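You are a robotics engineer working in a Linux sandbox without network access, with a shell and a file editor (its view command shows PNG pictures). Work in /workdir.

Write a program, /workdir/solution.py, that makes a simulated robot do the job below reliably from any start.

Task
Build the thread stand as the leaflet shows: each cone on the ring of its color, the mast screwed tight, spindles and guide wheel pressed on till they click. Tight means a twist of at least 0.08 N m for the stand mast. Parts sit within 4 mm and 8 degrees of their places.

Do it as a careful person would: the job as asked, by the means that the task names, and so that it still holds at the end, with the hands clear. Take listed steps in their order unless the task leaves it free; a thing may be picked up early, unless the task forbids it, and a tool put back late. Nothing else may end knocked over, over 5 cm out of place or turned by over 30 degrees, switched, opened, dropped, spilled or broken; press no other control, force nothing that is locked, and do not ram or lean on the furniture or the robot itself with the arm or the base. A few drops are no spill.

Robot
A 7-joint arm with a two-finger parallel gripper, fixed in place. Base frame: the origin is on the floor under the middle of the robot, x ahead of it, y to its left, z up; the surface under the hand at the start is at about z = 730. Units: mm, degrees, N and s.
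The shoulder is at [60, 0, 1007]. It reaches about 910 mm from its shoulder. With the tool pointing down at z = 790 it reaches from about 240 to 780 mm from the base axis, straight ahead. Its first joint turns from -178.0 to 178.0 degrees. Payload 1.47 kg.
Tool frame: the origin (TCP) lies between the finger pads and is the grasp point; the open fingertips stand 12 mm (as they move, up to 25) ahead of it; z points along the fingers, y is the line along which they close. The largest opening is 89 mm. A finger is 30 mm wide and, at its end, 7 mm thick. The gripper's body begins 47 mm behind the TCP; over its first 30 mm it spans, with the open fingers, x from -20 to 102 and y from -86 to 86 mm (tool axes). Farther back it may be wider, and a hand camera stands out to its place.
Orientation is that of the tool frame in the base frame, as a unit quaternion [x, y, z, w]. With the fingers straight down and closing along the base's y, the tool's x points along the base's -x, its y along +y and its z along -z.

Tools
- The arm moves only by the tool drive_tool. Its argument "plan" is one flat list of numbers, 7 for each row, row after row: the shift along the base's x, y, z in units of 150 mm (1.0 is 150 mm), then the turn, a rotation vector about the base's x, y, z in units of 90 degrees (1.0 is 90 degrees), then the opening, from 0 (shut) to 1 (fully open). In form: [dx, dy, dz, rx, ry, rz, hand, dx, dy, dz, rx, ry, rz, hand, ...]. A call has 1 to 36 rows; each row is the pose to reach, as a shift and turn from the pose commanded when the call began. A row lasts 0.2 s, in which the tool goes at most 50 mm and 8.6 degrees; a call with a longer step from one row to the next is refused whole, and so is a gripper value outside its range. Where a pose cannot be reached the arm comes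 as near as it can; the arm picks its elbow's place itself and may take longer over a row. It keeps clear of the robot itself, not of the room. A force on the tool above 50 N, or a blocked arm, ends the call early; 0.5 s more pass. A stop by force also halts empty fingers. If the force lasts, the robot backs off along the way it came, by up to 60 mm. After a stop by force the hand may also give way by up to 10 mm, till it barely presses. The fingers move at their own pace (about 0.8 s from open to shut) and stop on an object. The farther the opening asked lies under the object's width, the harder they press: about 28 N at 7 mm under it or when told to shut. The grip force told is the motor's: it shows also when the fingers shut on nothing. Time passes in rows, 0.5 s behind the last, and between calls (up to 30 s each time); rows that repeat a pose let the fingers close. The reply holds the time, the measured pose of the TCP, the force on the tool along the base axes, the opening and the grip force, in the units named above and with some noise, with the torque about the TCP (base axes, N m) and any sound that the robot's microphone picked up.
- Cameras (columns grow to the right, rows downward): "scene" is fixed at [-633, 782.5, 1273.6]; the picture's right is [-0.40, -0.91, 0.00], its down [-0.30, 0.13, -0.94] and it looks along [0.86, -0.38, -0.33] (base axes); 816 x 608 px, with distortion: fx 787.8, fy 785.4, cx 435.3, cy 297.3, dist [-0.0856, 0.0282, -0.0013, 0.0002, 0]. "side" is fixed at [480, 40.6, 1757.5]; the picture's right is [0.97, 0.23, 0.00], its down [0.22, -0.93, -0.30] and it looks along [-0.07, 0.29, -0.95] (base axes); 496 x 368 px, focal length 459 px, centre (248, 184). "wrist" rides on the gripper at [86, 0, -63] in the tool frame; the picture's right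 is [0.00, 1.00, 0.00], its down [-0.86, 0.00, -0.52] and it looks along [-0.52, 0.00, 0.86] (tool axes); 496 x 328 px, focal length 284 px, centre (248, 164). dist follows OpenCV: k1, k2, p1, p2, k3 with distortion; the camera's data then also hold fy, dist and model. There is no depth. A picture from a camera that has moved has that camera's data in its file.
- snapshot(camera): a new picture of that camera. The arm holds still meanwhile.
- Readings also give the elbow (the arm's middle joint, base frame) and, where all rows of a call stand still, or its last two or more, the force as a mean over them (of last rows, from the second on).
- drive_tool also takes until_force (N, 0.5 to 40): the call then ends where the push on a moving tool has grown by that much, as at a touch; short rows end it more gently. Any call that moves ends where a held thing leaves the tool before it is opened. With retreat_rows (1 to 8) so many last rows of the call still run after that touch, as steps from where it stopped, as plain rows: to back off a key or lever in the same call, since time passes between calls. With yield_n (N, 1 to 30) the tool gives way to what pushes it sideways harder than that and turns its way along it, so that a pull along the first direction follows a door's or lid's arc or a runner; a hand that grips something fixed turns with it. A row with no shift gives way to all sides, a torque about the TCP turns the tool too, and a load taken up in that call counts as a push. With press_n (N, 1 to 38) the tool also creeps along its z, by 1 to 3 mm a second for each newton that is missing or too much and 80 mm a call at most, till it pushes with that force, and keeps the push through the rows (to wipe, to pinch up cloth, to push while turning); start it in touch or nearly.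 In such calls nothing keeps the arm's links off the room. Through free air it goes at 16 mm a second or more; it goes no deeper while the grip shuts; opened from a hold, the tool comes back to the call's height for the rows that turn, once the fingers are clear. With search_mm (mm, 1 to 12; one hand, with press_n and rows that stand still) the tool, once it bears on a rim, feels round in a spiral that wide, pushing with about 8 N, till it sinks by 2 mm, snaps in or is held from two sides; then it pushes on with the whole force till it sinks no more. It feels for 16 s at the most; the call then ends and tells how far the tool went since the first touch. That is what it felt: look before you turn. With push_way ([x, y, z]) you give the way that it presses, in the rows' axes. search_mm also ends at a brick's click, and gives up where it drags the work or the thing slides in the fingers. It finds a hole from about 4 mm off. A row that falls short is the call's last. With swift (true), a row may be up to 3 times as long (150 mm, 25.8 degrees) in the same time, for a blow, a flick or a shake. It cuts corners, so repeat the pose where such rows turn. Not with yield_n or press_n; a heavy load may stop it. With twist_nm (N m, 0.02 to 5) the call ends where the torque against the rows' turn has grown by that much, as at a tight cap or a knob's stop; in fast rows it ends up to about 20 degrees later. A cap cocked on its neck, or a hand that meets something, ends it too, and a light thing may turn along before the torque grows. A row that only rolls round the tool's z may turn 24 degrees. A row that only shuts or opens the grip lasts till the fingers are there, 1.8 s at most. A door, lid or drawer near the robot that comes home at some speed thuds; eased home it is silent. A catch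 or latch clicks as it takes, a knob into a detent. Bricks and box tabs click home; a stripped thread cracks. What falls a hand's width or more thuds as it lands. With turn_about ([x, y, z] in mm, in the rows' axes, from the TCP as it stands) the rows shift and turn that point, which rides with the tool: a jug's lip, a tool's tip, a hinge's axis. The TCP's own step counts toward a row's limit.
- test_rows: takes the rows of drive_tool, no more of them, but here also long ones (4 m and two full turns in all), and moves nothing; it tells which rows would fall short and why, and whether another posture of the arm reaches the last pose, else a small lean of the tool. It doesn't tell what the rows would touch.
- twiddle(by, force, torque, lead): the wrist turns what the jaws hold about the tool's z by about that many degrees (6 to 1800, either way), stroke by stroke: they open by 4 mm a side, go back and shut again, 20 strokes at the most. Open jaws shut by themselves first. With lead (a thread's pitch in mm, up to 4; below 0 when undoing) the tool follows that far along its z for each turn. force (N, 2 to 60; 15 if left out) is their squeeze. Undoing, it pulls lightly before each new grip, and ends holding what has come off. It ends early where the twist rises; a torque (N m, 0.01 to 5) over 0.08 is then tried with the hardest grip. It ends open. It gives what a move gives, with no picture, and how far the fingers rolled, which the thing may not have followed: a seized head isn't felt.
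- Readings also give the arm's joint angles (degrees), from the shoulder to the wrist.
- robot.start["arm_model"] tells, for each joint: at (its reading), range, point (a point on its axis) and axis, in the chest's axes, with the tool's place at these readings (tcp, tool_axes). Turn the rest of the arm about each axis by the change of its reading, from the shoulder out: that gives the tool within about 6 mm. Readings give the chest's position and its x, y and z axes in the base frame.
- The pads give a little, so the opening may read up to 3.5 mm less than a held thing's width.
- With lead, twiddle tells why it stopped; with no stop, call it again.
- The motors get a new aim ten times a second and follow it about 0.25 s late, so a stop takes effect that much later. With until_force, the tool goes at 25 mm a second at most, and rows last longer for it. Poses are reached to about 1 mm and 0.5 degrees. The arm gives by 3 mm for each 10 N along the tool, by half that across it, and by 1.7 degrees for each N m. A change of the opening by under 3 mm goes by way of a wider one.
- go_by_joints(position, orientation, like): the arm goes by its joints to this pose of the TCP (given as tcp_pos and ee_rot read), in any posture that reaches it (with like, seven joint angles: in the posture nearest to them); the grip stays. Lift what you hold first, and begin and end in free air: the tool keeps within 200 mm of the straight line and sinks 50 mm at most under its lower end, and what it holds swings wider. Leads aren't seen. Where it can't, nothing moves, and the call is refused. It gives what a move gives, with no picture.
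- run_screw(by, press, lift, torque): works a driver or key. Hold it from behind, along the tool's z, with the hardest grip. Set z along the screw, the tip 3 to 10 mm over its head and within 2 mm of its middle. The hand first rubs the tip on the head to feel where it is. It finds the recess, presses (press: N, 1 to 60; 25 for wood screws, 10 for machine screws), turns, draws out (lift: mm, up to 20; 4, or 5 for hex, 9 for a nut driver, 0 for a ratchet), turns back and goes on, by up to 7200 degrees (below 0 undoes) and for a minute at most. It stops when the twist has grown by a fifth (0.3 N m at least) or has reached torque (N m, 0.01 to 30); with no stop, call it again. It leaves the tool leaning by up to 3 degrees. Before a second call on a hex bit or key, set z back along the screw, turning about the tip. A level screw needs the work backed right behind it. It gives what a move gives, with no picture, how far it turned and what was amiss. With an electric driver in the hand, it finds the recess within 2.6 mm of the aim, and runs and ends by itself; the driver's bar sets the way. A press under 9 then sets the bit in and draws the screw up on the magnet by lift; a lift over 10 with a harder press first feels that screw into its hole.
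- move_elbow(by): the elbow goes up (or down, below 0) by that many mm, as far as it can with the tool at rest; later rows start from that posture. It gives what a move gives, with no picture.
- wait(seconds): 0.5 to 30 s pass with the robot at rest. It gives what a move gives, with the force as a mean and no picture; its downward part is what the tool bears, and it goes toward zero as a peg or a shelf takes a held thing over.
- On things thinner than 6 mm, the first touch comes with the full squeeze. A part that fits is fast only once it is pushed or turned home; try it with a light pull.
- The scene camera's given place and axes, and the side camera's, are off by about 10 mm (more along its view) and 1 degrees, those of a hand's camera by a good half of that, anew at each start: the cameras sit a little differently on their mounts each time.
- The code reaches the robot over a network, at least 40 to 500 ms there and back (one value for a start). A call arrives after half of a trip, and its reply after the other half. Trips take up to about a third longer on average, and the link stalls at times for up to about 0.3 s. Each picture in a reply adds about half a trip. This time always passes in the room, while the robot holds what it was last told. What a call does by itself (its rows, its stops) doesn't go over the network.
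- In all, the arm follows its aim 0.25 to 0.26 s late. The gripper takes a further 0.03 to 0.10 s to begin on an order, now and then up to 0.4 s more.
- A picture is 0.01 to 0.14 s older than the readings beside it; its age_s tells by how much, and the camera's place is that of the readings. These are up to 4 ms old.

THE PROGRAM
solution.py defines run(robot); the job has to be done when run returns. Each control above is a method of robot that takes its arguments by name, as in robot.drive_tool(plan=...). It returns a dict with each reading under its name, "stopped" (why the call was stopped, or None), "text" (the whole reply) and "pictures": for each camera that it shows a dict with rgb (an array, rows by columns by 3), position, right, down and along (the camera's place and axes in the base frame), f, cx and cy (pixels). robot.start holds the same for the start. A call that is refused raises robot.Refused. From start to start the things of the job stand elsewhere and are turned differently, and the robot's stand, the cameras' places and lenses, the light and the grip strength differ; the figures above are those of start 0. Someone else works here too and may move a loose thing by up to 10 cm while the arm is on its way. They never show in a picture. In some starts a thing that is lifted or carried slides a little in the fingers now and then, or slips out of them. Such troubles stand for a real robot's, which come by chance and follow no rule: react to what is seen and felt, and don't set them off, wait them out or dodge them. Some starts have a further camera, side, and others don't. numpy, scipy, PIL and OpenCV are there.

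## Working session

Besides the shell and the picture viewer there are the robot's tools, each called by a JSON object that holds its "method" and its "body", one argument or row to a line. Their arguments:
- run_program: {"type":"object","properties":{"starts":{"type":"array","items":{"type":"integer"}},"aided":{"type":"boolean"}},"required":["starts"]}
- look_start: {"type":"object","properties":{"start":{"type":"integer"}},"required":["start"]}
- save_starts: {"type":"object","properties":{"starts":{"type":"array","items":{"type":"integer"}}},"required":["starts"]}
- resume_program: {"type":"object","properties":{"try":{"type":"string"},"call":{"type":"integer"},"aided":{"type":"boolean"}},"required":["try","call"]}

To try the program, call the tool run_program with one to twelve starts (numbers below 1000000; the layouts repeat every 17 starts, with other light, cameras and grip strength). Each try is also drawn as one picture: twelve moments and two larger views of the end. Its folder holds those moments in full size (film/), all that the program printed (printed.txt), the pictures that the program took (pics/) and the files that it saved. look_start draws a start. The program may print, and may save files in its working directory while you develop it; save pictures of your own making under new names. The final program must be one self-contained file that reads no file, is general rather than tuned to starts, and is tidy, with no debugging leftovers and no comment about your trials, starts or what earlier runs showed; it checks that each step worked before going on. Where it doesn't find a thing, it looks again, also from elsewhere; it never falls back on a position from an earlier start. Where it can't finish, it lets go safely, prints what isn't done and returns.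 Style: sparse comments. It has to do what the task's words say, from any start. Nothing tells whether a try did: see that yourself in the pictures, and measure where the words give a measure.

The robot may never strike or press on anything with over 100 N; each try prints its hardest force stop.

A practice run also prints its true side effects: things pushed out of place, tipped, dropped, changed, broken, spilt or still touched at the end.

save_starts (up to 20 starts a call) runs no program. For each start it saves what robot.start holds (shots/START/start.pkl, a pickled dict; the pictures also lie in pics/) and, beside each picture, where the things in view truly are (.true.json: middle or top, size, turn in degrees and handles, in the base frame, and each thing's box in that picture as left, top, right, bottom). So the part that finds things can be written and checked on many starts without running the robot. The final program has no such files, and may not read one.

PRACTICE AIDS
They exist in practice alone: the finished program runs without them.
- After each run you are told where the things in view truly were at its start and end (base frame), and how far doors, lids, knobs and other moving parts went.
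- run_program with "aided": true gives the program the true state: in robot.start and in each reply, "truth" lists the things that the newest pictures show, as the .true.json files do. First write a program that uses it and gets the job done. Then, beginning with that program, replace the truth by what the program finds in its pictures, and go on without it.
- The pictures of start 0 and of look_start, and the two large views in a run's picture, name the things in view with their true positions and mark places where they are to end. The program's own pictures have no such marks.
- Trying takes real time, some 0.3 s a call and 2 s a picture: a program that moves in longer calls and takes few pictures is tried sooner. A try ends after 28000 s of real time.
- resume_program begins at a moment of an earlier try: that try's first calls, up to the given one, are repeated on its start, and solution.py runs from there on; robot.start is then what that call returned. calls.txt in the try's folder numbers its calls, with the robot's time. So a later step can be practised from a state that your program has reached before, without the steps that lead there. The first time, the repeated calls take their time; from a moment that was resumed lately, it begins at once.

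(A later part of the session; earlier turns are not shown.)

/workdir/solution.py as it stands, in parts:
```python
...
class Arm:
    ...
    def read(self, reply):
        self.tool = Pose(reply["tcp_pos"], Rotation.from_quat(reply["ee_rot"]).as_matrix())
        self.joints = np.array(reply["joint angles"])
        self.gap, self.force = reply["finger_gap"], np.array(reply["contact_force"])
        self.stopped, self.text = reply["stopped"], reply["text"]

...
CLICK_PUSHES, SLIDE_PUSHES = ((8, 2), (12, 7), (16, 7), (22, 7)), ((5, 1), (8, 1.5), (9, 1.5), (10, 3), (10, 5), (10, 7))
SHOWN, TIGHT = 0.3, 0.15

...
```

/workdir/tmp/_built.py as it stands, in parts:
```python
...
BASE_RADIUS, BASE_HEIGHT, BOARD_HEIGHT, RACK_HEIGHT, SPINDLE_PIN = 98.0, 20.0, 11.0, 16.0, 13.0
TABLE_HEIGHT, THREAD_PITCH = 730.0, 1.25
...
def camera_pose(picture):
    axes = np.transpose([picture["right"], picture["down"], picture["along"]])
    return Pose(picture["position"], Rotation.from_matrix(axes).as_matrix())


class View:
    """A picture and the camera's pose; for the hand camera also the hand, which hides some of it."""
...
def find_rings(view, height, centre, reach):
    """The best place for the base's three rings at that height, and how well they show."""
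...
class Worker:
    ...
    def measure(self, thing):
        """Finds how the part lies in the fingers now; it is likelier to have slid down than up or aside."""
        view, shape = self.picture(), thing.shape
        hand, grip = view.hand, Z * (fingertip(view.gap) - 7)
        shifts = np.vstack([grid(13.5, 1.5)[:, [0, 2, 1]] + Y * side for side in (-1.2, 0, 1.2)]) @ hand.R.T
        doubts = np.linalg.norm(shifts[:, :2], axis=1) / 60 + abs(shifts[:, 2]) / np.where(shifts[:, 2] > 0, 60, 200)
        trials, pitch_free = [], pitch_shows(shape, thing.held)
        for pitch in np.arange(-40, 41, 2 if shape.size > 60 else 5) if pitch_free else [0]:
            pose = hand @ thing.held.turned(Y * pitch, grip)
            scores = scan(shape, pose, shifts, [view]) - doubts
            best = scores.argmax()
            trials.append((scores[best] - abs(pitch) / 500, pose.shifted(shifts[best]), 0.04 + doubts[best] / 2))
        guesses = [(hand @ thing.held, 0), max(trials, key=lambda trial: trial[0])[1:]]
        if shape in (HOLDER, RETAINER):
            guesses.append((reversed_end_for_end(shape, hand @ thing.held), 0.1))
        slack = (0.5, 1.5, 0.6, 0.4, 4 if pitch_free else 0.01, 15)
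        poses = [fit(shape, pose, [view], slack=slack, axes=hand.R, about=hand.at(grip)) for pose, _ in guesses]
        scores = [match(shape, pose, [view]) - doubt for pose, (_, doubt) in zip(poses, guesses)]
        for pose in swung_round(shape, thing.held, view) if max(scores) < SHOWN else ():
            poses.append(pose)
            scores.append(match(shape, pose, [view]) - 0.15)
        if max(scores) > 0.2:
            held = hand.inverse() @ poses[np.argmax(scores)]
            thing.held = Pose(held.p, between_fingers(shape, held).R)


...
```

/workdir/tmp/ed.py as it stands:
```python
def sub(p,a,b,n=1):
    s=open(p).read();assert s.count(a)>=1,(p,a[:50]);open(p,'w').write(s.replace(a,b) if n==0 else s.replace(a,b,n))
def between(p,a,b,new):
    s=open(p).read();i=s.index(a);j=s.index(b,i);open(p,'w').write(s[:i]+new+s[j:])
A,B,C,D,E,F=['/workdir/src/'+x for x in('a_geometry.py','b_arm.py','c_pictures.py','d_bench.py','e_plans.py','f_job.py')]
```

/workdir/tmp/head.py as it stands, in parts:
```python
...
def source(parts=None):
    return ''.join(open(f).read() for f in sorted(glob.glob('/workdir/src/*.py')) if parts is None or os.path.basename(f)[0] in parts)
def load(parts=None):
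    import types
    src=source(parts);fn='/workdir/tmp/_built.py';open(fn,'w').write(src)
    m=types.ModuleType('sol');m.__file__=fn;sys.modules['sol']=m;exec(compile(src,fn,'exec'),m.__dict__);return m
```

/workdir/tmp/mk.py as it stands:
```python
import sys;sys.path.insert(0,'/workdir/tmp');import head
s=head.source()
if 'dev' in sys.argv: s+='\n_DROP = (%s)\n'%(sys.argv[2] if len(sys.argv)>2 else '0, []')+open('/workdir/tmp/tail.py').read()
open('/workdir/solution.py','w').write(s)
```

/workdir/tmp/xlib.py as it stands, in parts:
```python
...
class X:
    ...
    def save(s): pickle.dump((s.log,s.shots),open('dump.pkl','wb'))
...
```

```bash
cd /workdir/tmp && cat > e53.py <<'EOF'
from ed import *
sub(F,"SHOWN, TIGHT = 0.3, 0.15","SHOWN, PLAINLY_SHOWN, TIGHT = 0.3, 0.42, 0.15")
sub(F,"if max(scores) < SHOWN else ():","if max(scores) < PLAINLY_SHOWN else ():")
EOF
python3 e53.py && cd /workdir && python3 tmp/mk.py dev && python3 -c "import ast;ast.parse(open('solution.py').read())" && grep -n "_DROP" solution.py | head; ls runs 2>/dev/null | tail -3; ls
```

```text
1969:_DROP = (0, [])
1987:        _chosen = {i for i in _DROP[1] if _rng.random() < _DROP[0]}
028_start89
028_start90
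028_start91
pics
runs
shots
solution.py
src
start0
tmp
trace.txt
```

{"method": "run_program", "body": {
  "starts": [91,108,109,110]
}}

```text
start 91: the program ran to its end; ended at 778 s after 396 calls; force stops 0; side effects: none; picture: runs/029_start91/film.png
truly, at the start (base frame, mm): felt pad middle [281.0, 640.0, 746.0], turned -154.0 degrees; cone holder middle [224.0, 806.0, 750.0], turned -38.0 degrees; gold thread cone middle [186.0, 344.0, 777.0], turned -142.0 degrees; cone retainer middle [378.0, 233.0, 748.0], turned -125.0 degrees; felt pad middle [118.0, 619.0, 746.0], turned -35.0 degrees; cone holder middle [217.0, 586.0, 761.0], turned -111.0 degrees; green thread cone middle [209.0, 728.0, 783.0], turned 115.0 degrees; cone retainer middle [412.0, 171.0, 748.0], turned 133.0 degrees; felt pad middle [120.0, 465.0, 746.0], turned -45.0 degrees; cone holder middle [132.0, 753.0, 761.0], turned 103.0 degrees; blue thread cone middle [-25.0, 488.0, 753.0], turned -45.0 degrees; cone retainer middle [333.0, 190.0, 737.0], turned 161.0 degrees; cone spindle middle [430.0, 359.0, 810.0], turned -45.0 degrees; cone spindle middle [396.0, 325.0, 810.0], turned -45.0 degrees; cone spindle middle [362.0, 291.0, 810.0], turned -45.0 degrees; stand mast middle [492.0, 421.0, 836.0], turned -45.0 degrees
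truly, at the end (base frame, mm): felt pad middle [280.0, 492.0, 766.0], turned -170.0 degrees; cone holder middle [280.0, 493.0, 791.0], turned -113.0 degrees; gold thread cone middle [281.0, 492.0, 813.0], turned 172.0 degrees; cone retainer middle [351.0, 421.0, 863.0], turned -95.0 degrees; felt pad middle [351.0, 421.0, 766.0], turned -66.0 degrees; cone holder middle [377.0, 518.0, 791.0], turned -156.0 degrees; green thread cone middle [352.0, 421.0, 813.0], turned 32.0 degrees; cone retainer middle [377.0, 518.0, 863.0], turned 162.0 degrees; felt pad middle [377.0, 518.0, 766.0], turned -90.0 degrees; cone holder middle [351.0, 422.0, 791.0], turned 6.0 degrees; blue thread cone middle [378.0, 517.0, 813.0], turned 23.0 degrees; cone retainer middle [280.0, 492.0, 863.0], turned 159.0 degrees; cone spindle middle [377.0, 518.0, 815.0], turned -3.0 degrees; cone spindle middle [351.0, 421.0, 815.0], turned -71.0 degrees; cone spindle middle [280.0, 492.0, 815.0], turned 22.0 degrees; stand mast middle [336.0, 477.0, 861.0], turned -15.0 degrees

start 108: the program ran to its end; ended at 727 s after 380 calls; force stops 0; side effects: none; picture: runs/029_start108/film.png
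truly, at the start (base frame, mm): felt pad middle [281.0, 640.0, 746.0], turned -154.0 degrees; cone holder middle [224.0, 806.0, 750.0], turned -38.0 degrees; gold thread cone middle [186.0, 344.0, 777.0], turned -142.0 degrees; cone retainer middle [378.0, 233.0, 748.0], turned -125.0 degrees; felt pad middle [118.0, 619.0, 746.0], turned -35.0 degrees; cone holder middle [217.0, 586.0, 761.0], turned -111.0 degrees; green thread cone middle [209.0, 728.0, 783.0], turned 115.0 degrees; cone retainer middle [412.0, 171.0, 748.0], turned 133.0 degrees; felt pad middle [120.0, 465.0, 746.0], turned -45.0 degrees; cone holder middle [132.0, 753.0, 761.0], turned 103.0 degrees; blue thread cone middle [-25.0, 488.0, 753.0], turned -45.0 degrees; cone retainer middle [333.0, 190.0, 737.0], turned 161.0 degrees; cone spindle middle [430.0, 359.0, 810.0], turned -45.0 degrees; cone spindle middle [396.0, 325.0, 810.0], turned -45.0 degrees; cone spindle middle [362.0, 291.0, 810.0], turned -45.0 degrees; stand mast middle [492.0, 421.0, 836.0], turned -45.0 degrees
truly, at the end (base frame, mm): felt pad middle [280.0, 492.0, 766.0], turned 174.0 degrees; cone holder middle [280.0, 492.0, 791.0], turned -97.0 degrees; gold thread cone middle [281.0, 492.0, 813.0], turned -158.0 degrees; cone retainer middle [351.0, 422.0, 863.0], turned -79.0 degrees; felt pad middle [351.0, 421.0, 766.0], turned -66.0 degrees; cone holder middle [377.0, 518.0, 791.0], turned -128.0 degrees; green thread cone middle [352.0, 421.0, 813.0], turned 17.0 degrees; cone retainer middle [377.0, 518.0, 863.0], turned -167.0 degrees; felt pad middle [377.0, 518.0, 766.0], turned -75.0 degrees; cone holder middle [351.0, 421.0, 791.0], turned 11.0 degrees; blue thread cone middle [378.0, 519.0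, 813.0], turned 22.0 degrees; cone retainer middle [280.0, 492.0, 863.0], turned -141.0 degrees; cone spindle middle [377.0, 518.0, 815.0], turned -47.0 degrees; cone spindle middle [351.0, 421.0, 815.0], turned -30.0 degrees; cone spindle middle [280.0, 492.0, 815.0], turned -45.0 degrees; stand mast middle [336.0, 477.0, 861.0], turned -11.0 degrees

start 109: the program ran to its end; ended at 45 s after 27 calls; force stops 0; side effects: none; picture: runs/029_start109/film.png
truly, at the start (base frame, mm): felt pad middle [179.0, 636.0, 746.0], turned 143.0 degrees; cone holder middle [264.0, 517.0, 761.0], turned 137.0 degrees; gold thread cone middle [140.0, 385.0, 772.0], turned -95.0 degrees; cone retainer middle [542.0, 118.0, 748.0], turned -7.0 degrees; felt pad middle [62.0, 482.0, 741.0], turned 76.0 degrees; cone holder middle [217.0, 412.0, 761.0], turned -50.0 degrees; green thread cone middle [190.0, 283.0, 753.0], turned -38.0 degrees; cone retainer middle [459.0, 70.0, 737.0], turned -133.0 degrees; felt pad middle [301.0, 621.0, 746.0], turned 114.0 degrees; cone holder middle [295.0, 218.0, 750.0], turned -25.0 degrees; blue thread cone middle [229.0, 704.0, 783.0], turned 34.0 degrees; cone retainer middle [673.0, 171.0, 748.0], turned -58.0 degrees; cone spindle middle [501.0, 288.0, 810.0], turned -45.0 degrees; cone spindle middle [467.0, 254.0, 810.0], turned -45.0 degrees; cone spindle middle [433.0, 221.0, 810.0], turned -45.0 degrees; stand mast middle [562.0, 350.0, 836.0], turned -45.0 degrees
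truly, at the end (base frame, mm): felt pad middle [179.0, 636.0, 746.0], turned 143.0 degrees; cone holder middle [264.0, 517.0, 761.0], turned 137.0 degrees; gold thread cone middle [140.0, 385.0, 772.0], turned -95.0 degrees; cone retainer middle [542.0, 118.0, 748.0], turned -7.0 degrees; felt pad middle [62.0, 482.0, 741.0], turned 76.0 degrees; cone holder middle [217.0, 412.0, 761.0], turned -50.0 degrees; green thread cone middle [190.0, 283.0, 753.0], turned -38.0 degrees; cone retainer middle [459.0, 70.0, 737.0], turned -133.0 degrees; felt pad middle [301.0, 621.0, 746.0], turned 114.0 degrees; cone holder middle [295.0, 218.0, 750.0], turned -25.0 degrees; blue thread cone middle [229.0, 704.0, 783.0], turned 34.0 degrees; cone retainer middle [673.0, 171.0, 748.0], turned -58.0 degrees; cone spindle middle [501.0, 288.0, 810.0], turned -45.0 degrees; cone spindle middle [467.0, 254.0, 810.0], turned -45.0 degrees; cone spindle middle [433.0, 221.0, 810.0], turned -45.0 degrees; stand mast middle [562.0, 350.0, 836.0], turned -45.0 degrees
Not finished: the base wasn't found. Still to be fitted: spindle, spindle, spindle, felt pad, felt pad, felt pad, cone holder, cone holder, cone holder, blue cone, green cone, gold cone, retainer, retainer, retainer, mast, guide wheel.

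start 110: the program ran to its end; ended at 828 s after 445 calls; force stops 0; side effects: none; picture: runs/029_start110/film.png
truly, at the start (base frame, mm): felt pad middle [185.0, 385.0, 746.0], turned -70.0 degrees; cone holder middle [88.0, 543.0, 761.0], turned 41.0 degrees; gold thread cone middle [100.0, 432.0, 772.0], turned -64.0 degrees; cone retainer middle [489.0, 123.0, 748.0], turned -127.0 degrees; felt pad middle [162.0, 596.0, 746.0], turned -176.0 degrees; cone holder middle [228.0, 296.0, 750.0], turned 93.0 degrees; green thread cone middle [358.0, 760.0, 753.0], turned 122.0 degrees; cone retainer middle [438.0, 95.0, 737.0], turned -147.0 degrees; felt pad middle [262.0, 352.0, 746.0], turned -46.0 degrees; cone holder middle [278.0, 237.0, 743.0], turned 143.0 degrees; blue thread cone middle [277.0, 617.0, 783.0], turned -152.0 degrees; cone retainer middle [520.0, 43.0, 744.0], turned 55.0 degrees; cone spindle middle [501.0, 288.0, 810.0], turned -45.0 degrees; cone spindle middle [467.0, 254.0, 810.0], turned -45.0 degrees; cone spindle middle [433.0, 221.0, 810.0], turned -45.0 degrees; stand mast middle [562.0, 350.0, 836.0], turned -45.0 degrees
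truly, at the end (base frame, mm): felt pad middle [351.0, 421.0, 766.0], turned -131.0 degrees; cone holder middle [448.0, 447.0, 791.0], turned -24.0 degrees; gold thread cone middle [350.0, 422.0, 813.0], turned -97.0 degrees; cone retainer middle [448.0, 448.0, 863.0], turned -82.0 degrees; felt pad middle [448.0, 447.0, 766.0], turned 141.0 degrees; cone holder middle [422.0, 350.0, 791.0], turned 97.0 degrees; green thread cone middle [422.0, 348.0, 813.0], turned -128.0 degrees; cone retainer middle [422.0, 350.0, 863.0], turned -130.0 degrees; felt pad middle [422.0, 350.0, 766.0], turned -45.0 degrees; cone holder middle [351.0, 421.0, 791.0], turned -158.0 degrees; blue thread cone middle [448.0, 446.0, 813.0], turned -163.0 degrees; cone retainer middle [351.0, 422.0, 863.0], turned 142.0 degrees; cone spindle middle [448.0, 448.0, 815.0], turned -30.0 degrees; cone spindle middle [422.0, 350.0, 815.0], turned -30.0 degrees; cone spindle middle [351.0, 421.0, 815.0], turned -5.0 degrees; stand mast middle [407.0, 406.0, 861.0], turned -7.0 degrees
```

```bash
cd /workdir && ls runs/029_start109 runs/029_start109/pics && cat runs/029_start109/calls.txt | cut -c1-200 && cat src/c_pictures.py
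```

```text
runs/029_start109:
calls.txt
events.pkl
film
film.png
pics
printed.txt
solution.py
trace.txt

runs/029_start109/pics:
000_scene.json
000_scene.png
000_side.json
000_side.png
000_wrist.json
000_wrist.png
008_wrist.json
008_wrist.png
011_wrist.json
011_wrist.png
015_wrist.json
015_wrist.png
018_wrist.json
018_wrist.png
022_wrist.json
022_wrist.png
026_wrist.json
026_wrist.png
030_wrist.json
030_wrist.png
033_wrist.json
033_wrist.png
1 1.3 s test_rows
2 6.8 s drive_tool
3 8.7 s go_by_joints
4 9.0 s test_rows
5 13.9 s drive_tool
6 14.2 s snapshot
7 14.9 s test_rows
8 16.5 s drive_tool
9 16.7 s snapshot
10 17.5 s test_rows
11 22.4 s drive_tool
12 22.7 s snapshot
13 23.4 s test_rows
14 26.7 s drive_tool
15 26.9 s snapshot
16 27.6 s test_rows
17 30.1 s drive_tool
18 30.4 s snapshot
19 31.2 s test_rows
20 33.9 s drive_tool
21 34.2 s snapshot
22 34.9 s test_rows
23 40.7 s drive_tool
24 41.0 s snapshot
25 42.0 s test_rows
26 44.7 s drive_tool
27 44.9 s snapshot


# Hue, its tolerance, and the saturations between which a pixel begins to count.
PAINTS = {"red": (8, 12, 0.38, 0.52), "gold": (41, 12, 0.44, 0.58), "green": (130, 32, 0.18, 0.32),
          "blue": (221, 25, 0.25, 0.42)}


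def ramp(value, zero, one):
    return np.clip((value - zero) / (one - zero), 0, 1)


def blur(image, sigma):
    return cv2.GaussianBlur(image, (0, 0), sigma)


def sample(image, pixels):
    """The image at a two-dimensional array of pixel places."""
    return cv2.remap(image, pixels.astype(np.float32), None, cv2.INTER_LINEAR, borderMode=cv2.BORDER_REPLICATE)


def camera_pose(picture):
    axes = np.transpose([picture["right"], picture["down"], picture["along"]])
    return Pose(picture["position"], Rotation.from_matrix(axes).as_matrix())


class View:
    """A picture and the camera's pose; for the hand camera also the hand, which hides some of it."""

    def __init__(self, picture, camera, white=1.0, hand=None, gap=0.0):
        self.camera, self.hand, self.gap = camera, hand, gap
        self.f, self.centre = picture["f"], np.array([picture["cx"], picture["cy"]]) - 0.5
        self.rgb = (picture["rgb"] / white).astype(np.float32)
        self.size = np.array(self.rgb.shape[1::-1])
        if "dist" in picture:
            lens = np.array([[self.f, 0, self.centre[0]], [0, picture.get("fy", self.f), self.centre[1]], [0, 0, 1]])
            ideal = np.array([[self.f, 0, self.centre[0]], [0, self.f, self.centre[1]], [0, 0, 1]])
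            self.rgb = cv2.undistort(self.rgb, lens, np.array(picture["dist"], float), None, ideal)
        self._paints = {}

    def project(self, points):
        local = self.camera.local(points)
        return local[..., :2] / np.maximum(local[..., 2:], 1) * self.f + self.centre

    def rays(self, pixels):
        return np.c_[(pixels - self.centre) / self.f, np.ones(len(pixels))] @ self.camera.R.T

    def normals(self, points, tangents):
        along = unit(self.project(points + 0.1 * tangents) - self.project(points))
        return np.c_[-along[:, 1], along[:, 0]]

    def free(self):
        """1 where the picture shows something other than the hand."""
        mask = np.zeros(self.size[::-1], np.float32)
        mask[3:-3, 3:-3] = 1
        for low, high, _ in hand_boxes(self.gap)[:8] if self.hand is not None else []:
            corners = np.array(list(itertools.product(*zip(np.subtract(low, 1), np.add(high, 1)))))
            corners[:, 2] = np.maximum(corners[:, 2], -65)
            cv2.fillConvexPoly(mask, cv2.convexHull(self.project(self.hand.at(corners)).astype(np.int32)), 0)
        return mask

    def shows(self, points):
        return sample(self.free, self.project(points)[None])[0] > 0.9

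    def free_of(self, things):
        """1 where the picture shows neither the hand nor any of those things."""
        mask = self.free.copy()
        for thing in things:
            if self.camera.local(thing.points)[:, 2].min() > 30:
                cv2.fillConvexPoly(mask, cv2.convexHull(self.project(thing.points).astype(np.int32)), 0)
        return cv2.erode(mask, np.ones((7, 7)))

    def paint(self, colour):
        """How well each pixel has that colour, from 0 to 1."""
        if colour not in self._paints:
            hue, saturation, value = cv2.split(cv2.cvtColor(blur(self.rgb, 0.7), cv2.COLOR_RGB2HSV))
            if colour == "vivid":
                match = np.max([self.paint(each) for each in COLOURS], axis=0)
            elif colour == "dark":
                match = ramp(value / np.percentile(value, 80), 0.72, 0.56) * ramp(saturation, 0.36, 0.24)
            elif colour == "white":
                match = ramp(value / np.percentile(value, 80), 0.35, 0.5) * ramp(saturation, 0.22, 0.14)
            else:
                middle, spread, low, high = PAINTS[colour]
                match = ramp(abs(wrap(hue - middle)), 1.5 * spread, spread) * ramp(saturation, low, high)
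                match *= ramp(value, 20, 40)
            self._paints[colour] = match.astype(np.float32)
        return self._paints[colour]

    def grain(self):
        """The way that edges run at each pixel, as a doubled angle, and how clearly."""
        smooth = blur(self.rgb, 0.8)
        dx, dy = (cv2.Sobel(smooth, -1, *order, scale=1 / 8) for order in ((1, 0), (0, 1)))
        xx, yy, xy = ((a * b).mean(axis=2) for a, b in ((dx, dx), (dy, dy), (dx, dy)))
        return blur(np.dstack([xx - yy, 2 * xy]) / (xx + yy + 9)[..., None], 0.7)

    def agreement(self, colour, outline, shifts):
        """For each shift of an outline: how well the picture bears it out, and how much of it shows."""
        points, tangents, sides = outline
        normals = self.normals(points, tangents)
        pixels = self.project(points + shifts[:, None])
        weights = sample(self.free, pixels)
        doubled = np.c_[normals[:, 0] ** 2 - normals[:, 1] ** 2, 2 * normals.prod(axis=1)]
        score = (sample(self.grain, pixels) * doubled).sum(axis=2)
        if colour:
            inward = 2 * normals * sides[:, None]
            contrast = sample(self.paint(colour), pixels + inward) - sample(self.paint(colour), pixels - inward)
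            score = np.where(abs(sides) == 1, 0.4 * score + 0.6 * contrast, score)
        return (score * weights).sum(axis=1) / len(points), weights.mean(axis=1)

    def edges(self, colour, outline, span):
        """Looks across an outline for edges. Gives the outline's points, normals, edge pixels and weights."""
        points, tangents, sides = outline
        pixels, normals = self.project(points), self.normals(points, tangents)
        offsets = np.arange(-span - 3, span + 3.1, 0.5)
        line = pixels[:, None] + normals[:, None] * offsets[:, None]
        beside = normals[:, None, ::-1] * [1, -1]
        profile = sum(sample(self.rgb, line + k * beside) for k in (-1, 0, 1)) / 3
        slope = np.linalg.norm(gaussian_filter1d(profile, 1.3, axis=1, order=1), axis=2) * 2
        wires = sides == WIRE_SIDE
        if wires.any():
            width = Wheel.WIRE * self.f / norm(points.mean(axis=0) - self.camera.p)
            slope[wires] = gaussian_filter1d(slope[wires], 2 * width + 1, axis=1)
        merit = np.sqrt(slope) * np.exp(-0.5 * (offsets / span) ** 2) * (abs(offsets) <= span)
        if colour:
            paint = sample(self.paint(colour), line)
            rise = (np.roll(paint, -4, axis=1) - np.roll(paint, 4, axis=1)) * sides[:, None]
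            merit *= np.where(abs(sides[:, None]) == 1, np.clip(rise, 0.25, 0.7), 1)
        merit *= (slope >= np.roll(slope, 1, axis=1)) & (slope >= np.roll(slope, -1, axis=1))
        best, rows = np.clip(merit.argmax(axis=1), 1, len(offsets) - 2), np.arange(len(points))
        before, peak, after = (slope[rows, best + k] for k in (-1, 0, 1))
        found = pixels + normals * (offsets[best] + 0.25 * (after - before) / (2 * peak - before - after + 1e-6))[:, None]
        weights = ramp(peak, 3, 14) * (merit.max(axis=1) > 0) * (sample(self.free, found[None])[0] > 0.9)
        keep = (weights > 0) & self.shows(points)
        return points[keep], normals[keep], found[keep], weights[keep]


def visible_outline(shape, pose, view, others=()):
    """The part of a shape's outline that the other things don't hide."""
    points, tangents, sides = shape.outline(pose, view.camera.p)
    lengths = np.linalg.norm(view.camera.p - points, axis=1)
    rays = (view.camera.p - points) / lengths[:, None]
    seen = np.ones(len(points), bool)
    for other in others:
        along = ((other.middle - points) * rays).sum(axis=1)
        near = np.linalg.norm(points + along[:, None] * rays - other.middle, axis=1) < other.shape.size + 2
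        if near.any():
            steps = along[near, None] + np.arange(-other.shape.size, other.shape.size, 3)
            probes = other.pose.local(points[near, None] + rays[near, None] * steps[..., None])
            seen[near] &= ~((other.shape.distance(probes) < 1.5) & (steps > 5)).any(axis=1)
    return points[seen], tangents[seen], sides[seen]


def in_sight(shape, pose, view, others, within):
    """The share of the outline that shows in the view; none if it is farther off than given."""
    if norm(pose.p - view.camera.p) > within or view.camera.local(pose.p)[2] < 60:
        return 0.0
    points = visible_outline(shape, pose, view, others)[0]
    return view.shows(points).sum() / len(shape.outline(pose, view.camera.p)[0]) if len(points) else 0.0


def scan(shape, pose, shifts, views, others=()):
    """How well the views bear out the shape at each shift from the pose, from about 0 to 1."""
    total, weight = np.zeros(len(shifts)), np.zeros(len(shifts))
    for view in views:
        outline = visible_outline(shape, pose, view, others)
        if len(outline[0]) > 8:
            stride = 1 if len(shifts) == 1 else len(outline[0]) // 50 + 1
            score, share = view.agreement(shape.colour, [part[::stride] for part in outline], shifts)
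            unhidden = len(outline[0]) / len(shape.outline(pose, view.camera.p)[0])
            total, weight = total + score * unhidden, weight + share * unhidden
    return total / (weight + 0.15)


def match(shape, pose, views, others=()):
    return float(scan(shape, pose, np.zeros((1, 3)), views, others)[0])


def fit(shape, pose, views, others=(), slack=(8, 8, 8, 15, 15, 15), axes=np.eye(3), spans=(5, 3, 2), about=None):
    """Moves a pose till the outline lies on the edges in the views.

    The slack tells how far the given pose may be off, along and round the given axes.
    """
    start, pivot = pose, shape.middle if about is None else pose.local(about)
    stiffness = np.kron(np.eye(2), axes.T) / np.array(slack, float)[:, None]
    for span in spans:
        found = [(view, *view.edges(shape.colour, outline, span)) for view in views
                 if len((outline := visible_outline(shape, pose, view, others))[0])]
        found = [(view, pose.local(points), *rest) for view, points, *rest in found]
        for tolerance in np.array([0.8, 0.5, 0.3, 0.25]) * span:
            centre = pose.at(pivot)
            rows = [stiffness]
            misses = [stiffness @ np.r_[start.at(pivot) - centre, turn_between(pose.R, start.R)]]
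            for view, local, normals, edges, weights in found:
                points = pose.at(local)
                pixels, depth = view.project(points), view.camera.local(points)[:, 2:]
                miss = ((edges - pixels) * normals).sum(axis=1)
                pull = np.c_[view.f * normals, -((pixels - view.centre) * normals).sum(axis=1)] / depth
                pull = pull @ view.camera.R.T
                trust = np.sqrt(weights) / (1 + (miss / tolerance / 1.5) ** 2) / 1.5
                rows.append(np.c_[pull, np.radians(np.cross(points - centre, pull))] * trust[:, None])
                misses.append(miss * trust)
            step = np.linalg.lstsq(np.vstack(rows), np.concatenate(misses), rcond=None)[0]
            pose = pose.turned(step[3:], centre).shifted(step[:3])
    return pose


def find_rings(view, height, centre, reach):
    """The best place for the base's three rings at that height, and how well they show."""
    cell = 3.0
    line = np.arange(-reach, reach + 1, cell)
    x, y = np.meshgrid(centre[0] + line, centre[1] + line)
    pixels = view.project(np.dstack([x, y, np.full_like(x, height)]))
    r = np.hypot(*np.mgrid[-15:16, -15:16]) * cell
    ring, white = (r > RING_RADII[0]) & (r < RING_RADII[1]), (r < RING_RADII[0] - 5) | ((r > 40) & (r < 45))
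    kernel = (ring / ring.sum() - white / white.sum()).astype(np.float32)
    free = sample(view.free, pixels)
    rings = {colour: cv2.dilate(cv2.filter2D(sample(view.paint(colour), pixels) * free, -1, kernel), None)
             for colour in COLOURS}
    best = -1.0, None
    for yaw in range(0, 360, 4):
        R = turn(Z * yaw)
        scores = [np.roll(rings[colour], -np.round(R @ STATIONS[colour] / cell).astype(int)[1::-1], axis=(0, 1))
                  for colour in COLOURS]
        score = 0.7 * np.mean(scores, axis=0) + 0.3 * np.min(scores, axis=0)
        at = np.unravel_index(blur(score, 1).argmax(), score.shape)
        if score[at] > best[0]:
            best = float(score[at]), Pose([x[at], y[at], height], R)
    return best


def calibrate(views, mount, base, others):
    """Fits the camera's pose on the hand, and the base's place and turn, to the rings in several views."""
    def model(x):
        camera = mount @ Pose(x[:3], turn(x[3:6]))
        for view in views:
            view.camera = view.hand @ camera
        return camera, base.turned(Z * x[8], base.p).shifted([*x[6:8], 0])

    def misses(x):
        pose = model(x)[1]
        return np.concatenate([((view.project(pose.at(local)) - edges) * normals).sum(axis=1) * weights
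                               for view, local, normals, edges, weights in found])

    def residuals(x, scale):
        miss = misses(x)
        return np.r_[np.sign(miss) * scale * np.sqrt(np.log1p((miss / scale) ** 2)), x[:3] / 2, 3 * x[3:6]]

    x = np.zeros(9)
    for span in (12, 6, 3, 2):
        pose = model(x)[1]
        found = [(view, *view.edges(BASE.colour, visible_outline(BASE, pose, view, others), span)) for view in views
                 if in_sight(BASE, pose, view, others, 520) > 0.4]
        found = [(view, pose.local(points), *rest) for view, points, *rest in found]
        x = least_squares(residuals, x, args=(span / 4,), x_scale="jac").x
    return *model(x), float(np.median(abs(misses(x))))
```

View /workdir/runs/029_start109/film.png

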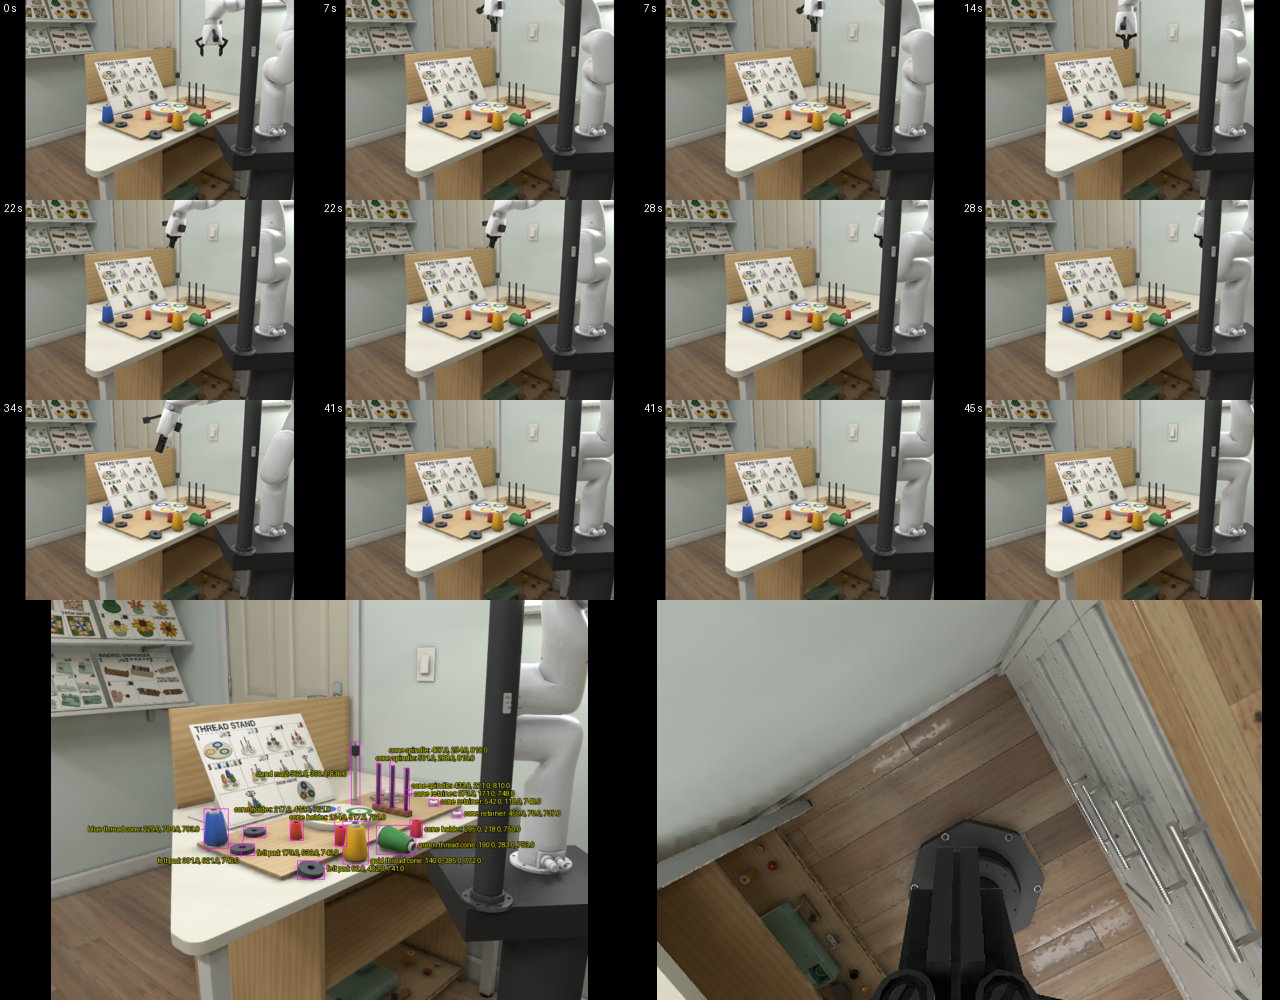

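```bash
cd /workdir && export OMP_NUM_THREADS=1 OPENBLAS_NUM_THREADS=1 && cat tmp/head.py && cat > tmp/t60.py <<'EOF'
import sys,json,glob;sys.path.insert(0,'/workdir/tmp');import head
exec(head.source())
from PIL import Image
run=sys.argv[1]
ims=[]
for f in sorted(glob.glob(f'/workdir/runs/{run}/pics/*.png'))[:11]:
    d=json.load(open(f[:-4]+'.json'));d['rgb']=np.array(Image.open(f).convert('RGB'))
    if 'f' not in d: print(d.keys())
    v=View(d,camera_pose(d))
    s,p=find_rings(v,TABLE_HEIGHT+BOARD_HEIGHT+BASE_HEIGHT,np.array([400,100]),600)
    print(f[-14:],round(s,2),p.p.round())
    if 'wrist' in f: ims.append(d['rgb'])
ims=ims[:9]
Image.fromarray(np.vstack([np.hstack(ims[i:i+3]) for i in (0,3,6)])).save('/workdir/tmp/o.png')
EOF
python3 tmp/t60.py 029_start109
```

```text
import sys,os,glob
def source(parts=None):
    return ''.join(open(f).read() for f in sorted(glob.glob('/workdir/src/*.py')) if parts is None or os.path.basename(f)[0] in parts)
def load(parts=None):
    import types
    src=source(parts);fn='/workdir/tmp/_built.py';open(fn,'w').write(src)
    m=types.ModuleType('sol');m.__file__=fn;sys.modules['sol']=m;exec(compile(src,fn,'exec'),m.__dict__);return m
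/000_scene.png 0.35 [574. 424. 761.]
s/000_side.png 0.75 [412. 412. 761.]
/000_wrist.png 0.36 [400. 409. 761.]
/008_wrist.png 0.41 [400. 409. 761.]
/011_wrist.png 0.4 [400. 409. 761.]
/015_wrist.png 0.28 [406. 409. 761.]
/018_wrist.png 0.18 [415. 295. 761.]
/022_wrist.png 0.38 [409. 409. 761.]
/026_wrist.png 0.41 [409. 409. 761.]
/030_wrist.png 0.04 [457. 172. 761.]
/033_wrist.png 0.06 [ 403. -173.  761.]
```

View /workdir/tmp/o.png

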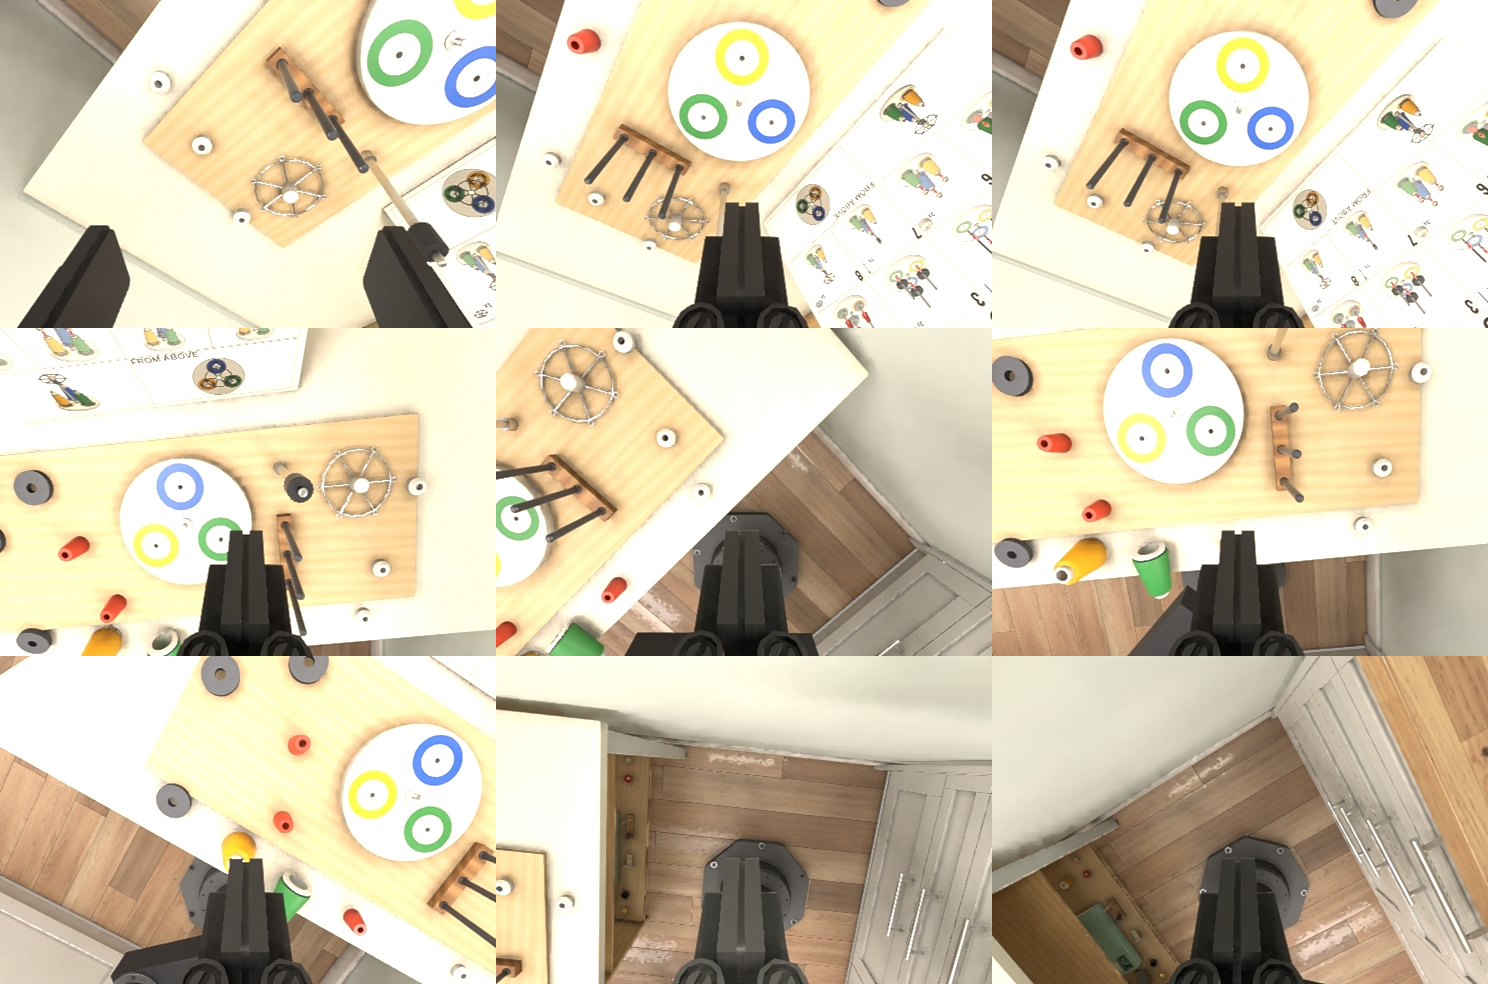

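{"method": "save_starts", "body": {
  "starts": [1000,1001,1002,1003,1004,1005,1006,1007,1008,1009,1010,1011,1012,1013,1014,1015,1016,1017,1018,1019]
}}

```text
shots/1000: start.pkl, pics/000_scene.true.json, pics/000_wrist.true.json, pics/000_side.true.json
shots/1001: start.pkl, pics/000_scene.true.json, pics/000_wrist.true.json, pics/000_side.true.json
shots/1002: start.pkl, pics/000_scene.true.json, pics/000_wrist.true.json, pics/000_side.true.json
shots/1003: start.pkl, pics/000_scene.true.json, pics/000_wrist.true.json, pics/000_side.true.json
shots/1004: start.pkl, pics/000_scene.true.json, pics/000_wrist.true.json, pics/000_side.true.json
shots/1005: start.pkl, pics/000_scene.true.json, pics/000_wrist.true.json, pics/000_side.true.json
shots/1006: start.pkl, pics/000_scene.true.json, pics/000_wrist.true.json, pics/000_side.true.json
shots/1007: start.pkl, pics/000_scene.true.json, pics/000_wrist.true.json, pics/000_side.true.json
shots/1008: start.pkl, pics/000_scene.true.json, pics/000_wrist.true.json, pics/000_side.true.json
shots/1009: start.pkl, pics/000_scene.true.json, pics/000_wrist.true.json, pics/000_side.true.json
shots/1010: start.pkl, pics/000_scene.true.json, pics/000_wrist.true.json, pics/000_side.true.json
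shots/1011: start.pkl, pics/000_scene.true.json, pics/000_wrist.true.json, pics/000_side.true.json
shots/1012: start.pkl, pics/000_scene.true.json, pics/000_wrist.true.json, pics/000_side.true.json
shots/1013: start.pkl, pics/000_scene.true.json, pics/000_wrist.true.json, pics/000_side.true.json
shots/1014: start.pkl, pics/000_scene.true.json, pics/000_wrist.true.json, pics/000_side.true.json
shots/1015: start.pkl, pics/000_scene.true.json, pics/000_wrist.true.json, pics/000_side.true.json
shots/1016: start.pkl, pics/000_scene.true.json, pics/000_wrist.true.json, pics/000_side.true.json
shots/1017: start.pkl, pics/000_scene.true.json, pics/000_wrist.true.json, pics/000_side.true.json
shots/1018: start.pkl, pics/000_scene.true.json, pics/000_wrist.true.json, pics/000_side.true.json
shots/1019: start.pkl, pics/000_scene.true.json, pics/000_wrist.true.json, pics/000_side.true.json
```

{"method": "save_starts", "body": {
  "starts": [1020,1021,1022,1023,1024,1025,1026,1027,1028,1029,1030,1031,1032,1033,1034,1035,1036,1037,1038,1039]
}}

```text
shots/1020: start.pkl, pics/000_scene.true.json, pics/000_wrist.true.json, pics/000_side.true.json
shots/1021: start.pkl, pics/000_scene.true.json, pics/000_wrist.true.json, pics/000_side.true.json
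shots/1022: start.pkl, pics/000_scene.true.json, pics/000_wrist.true.json, pics/000_side.true.json
shots/1023: start.pkl, pics/000_scene.true.json, pics/000_wrist.true.json, pics/000_side.true.json
shots/1024: start.pkl, pics/000_scene.true.json, pics/000_wrist.true.json, pics/000_side.true.json
shots/1025: start.pkl, pics/000_scene.true.json, pics/000_wrist.true.json, pics/000_side.true.json
shots/1026: start.pkl, pics/000_scene.true.json, pics/000_wrist.true.json, pics/000_side.true.json
shots/1027: start.pkl, pics/000_scene.true.json, pics/000_wrist.true.json, pics/000_side.true.json
shots/1028: start.pkl, pics/000_scene.true.json, pics/000_wrist.true.json, pics/000_side.true.json
shots/1029: start.pkl, pics/000_scene.true.json, pics/000_wrist.true.json, pics/000_side.true.json
shots/1030: start.pkl, pics/000_scene.true.json, pics/000_wrist.true.json, pics/000_side.true.json
shots/1031: start.pkl, pics/000_scene.true.json, pics/000_wrist.true.json, pics/000_side.true.json
shots/1032: start.pkl, pics/000_scene.true.json, pics/000_wrist.true.json, pics/000_side.true.json
shots/1033: start.pkl, pics/000_scene.true.json, pics/000_wrist.true.json, pics/000_side.true.json
shots/1034: start.pkl, pics/000_scene.true.json, pics/000_wrist.true.json, pics/000_side.true.json
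shots/1035: start.pkl, pics/000_scene.true.json, pics/000_wrist.true.json, pics/000_side.true.json
shots/1036: start.pkl, pics/000_scene.true.json, pics/000_wrist.true.json, pics/000_side.true.json
shots/1037: start.pkl, pics/000_scene.true.json, pics/000_wrist.true.json, pics/000_side.true.json
shots/1038: start.pkl, pics/000_scene.true.json, pics/000_wrist.true.json, pics/000_side.true.json
shots/1039: start.pkl, pics/000_scene.true.json, pics/000_wrist.true.json, pics/000_side.true.json
```

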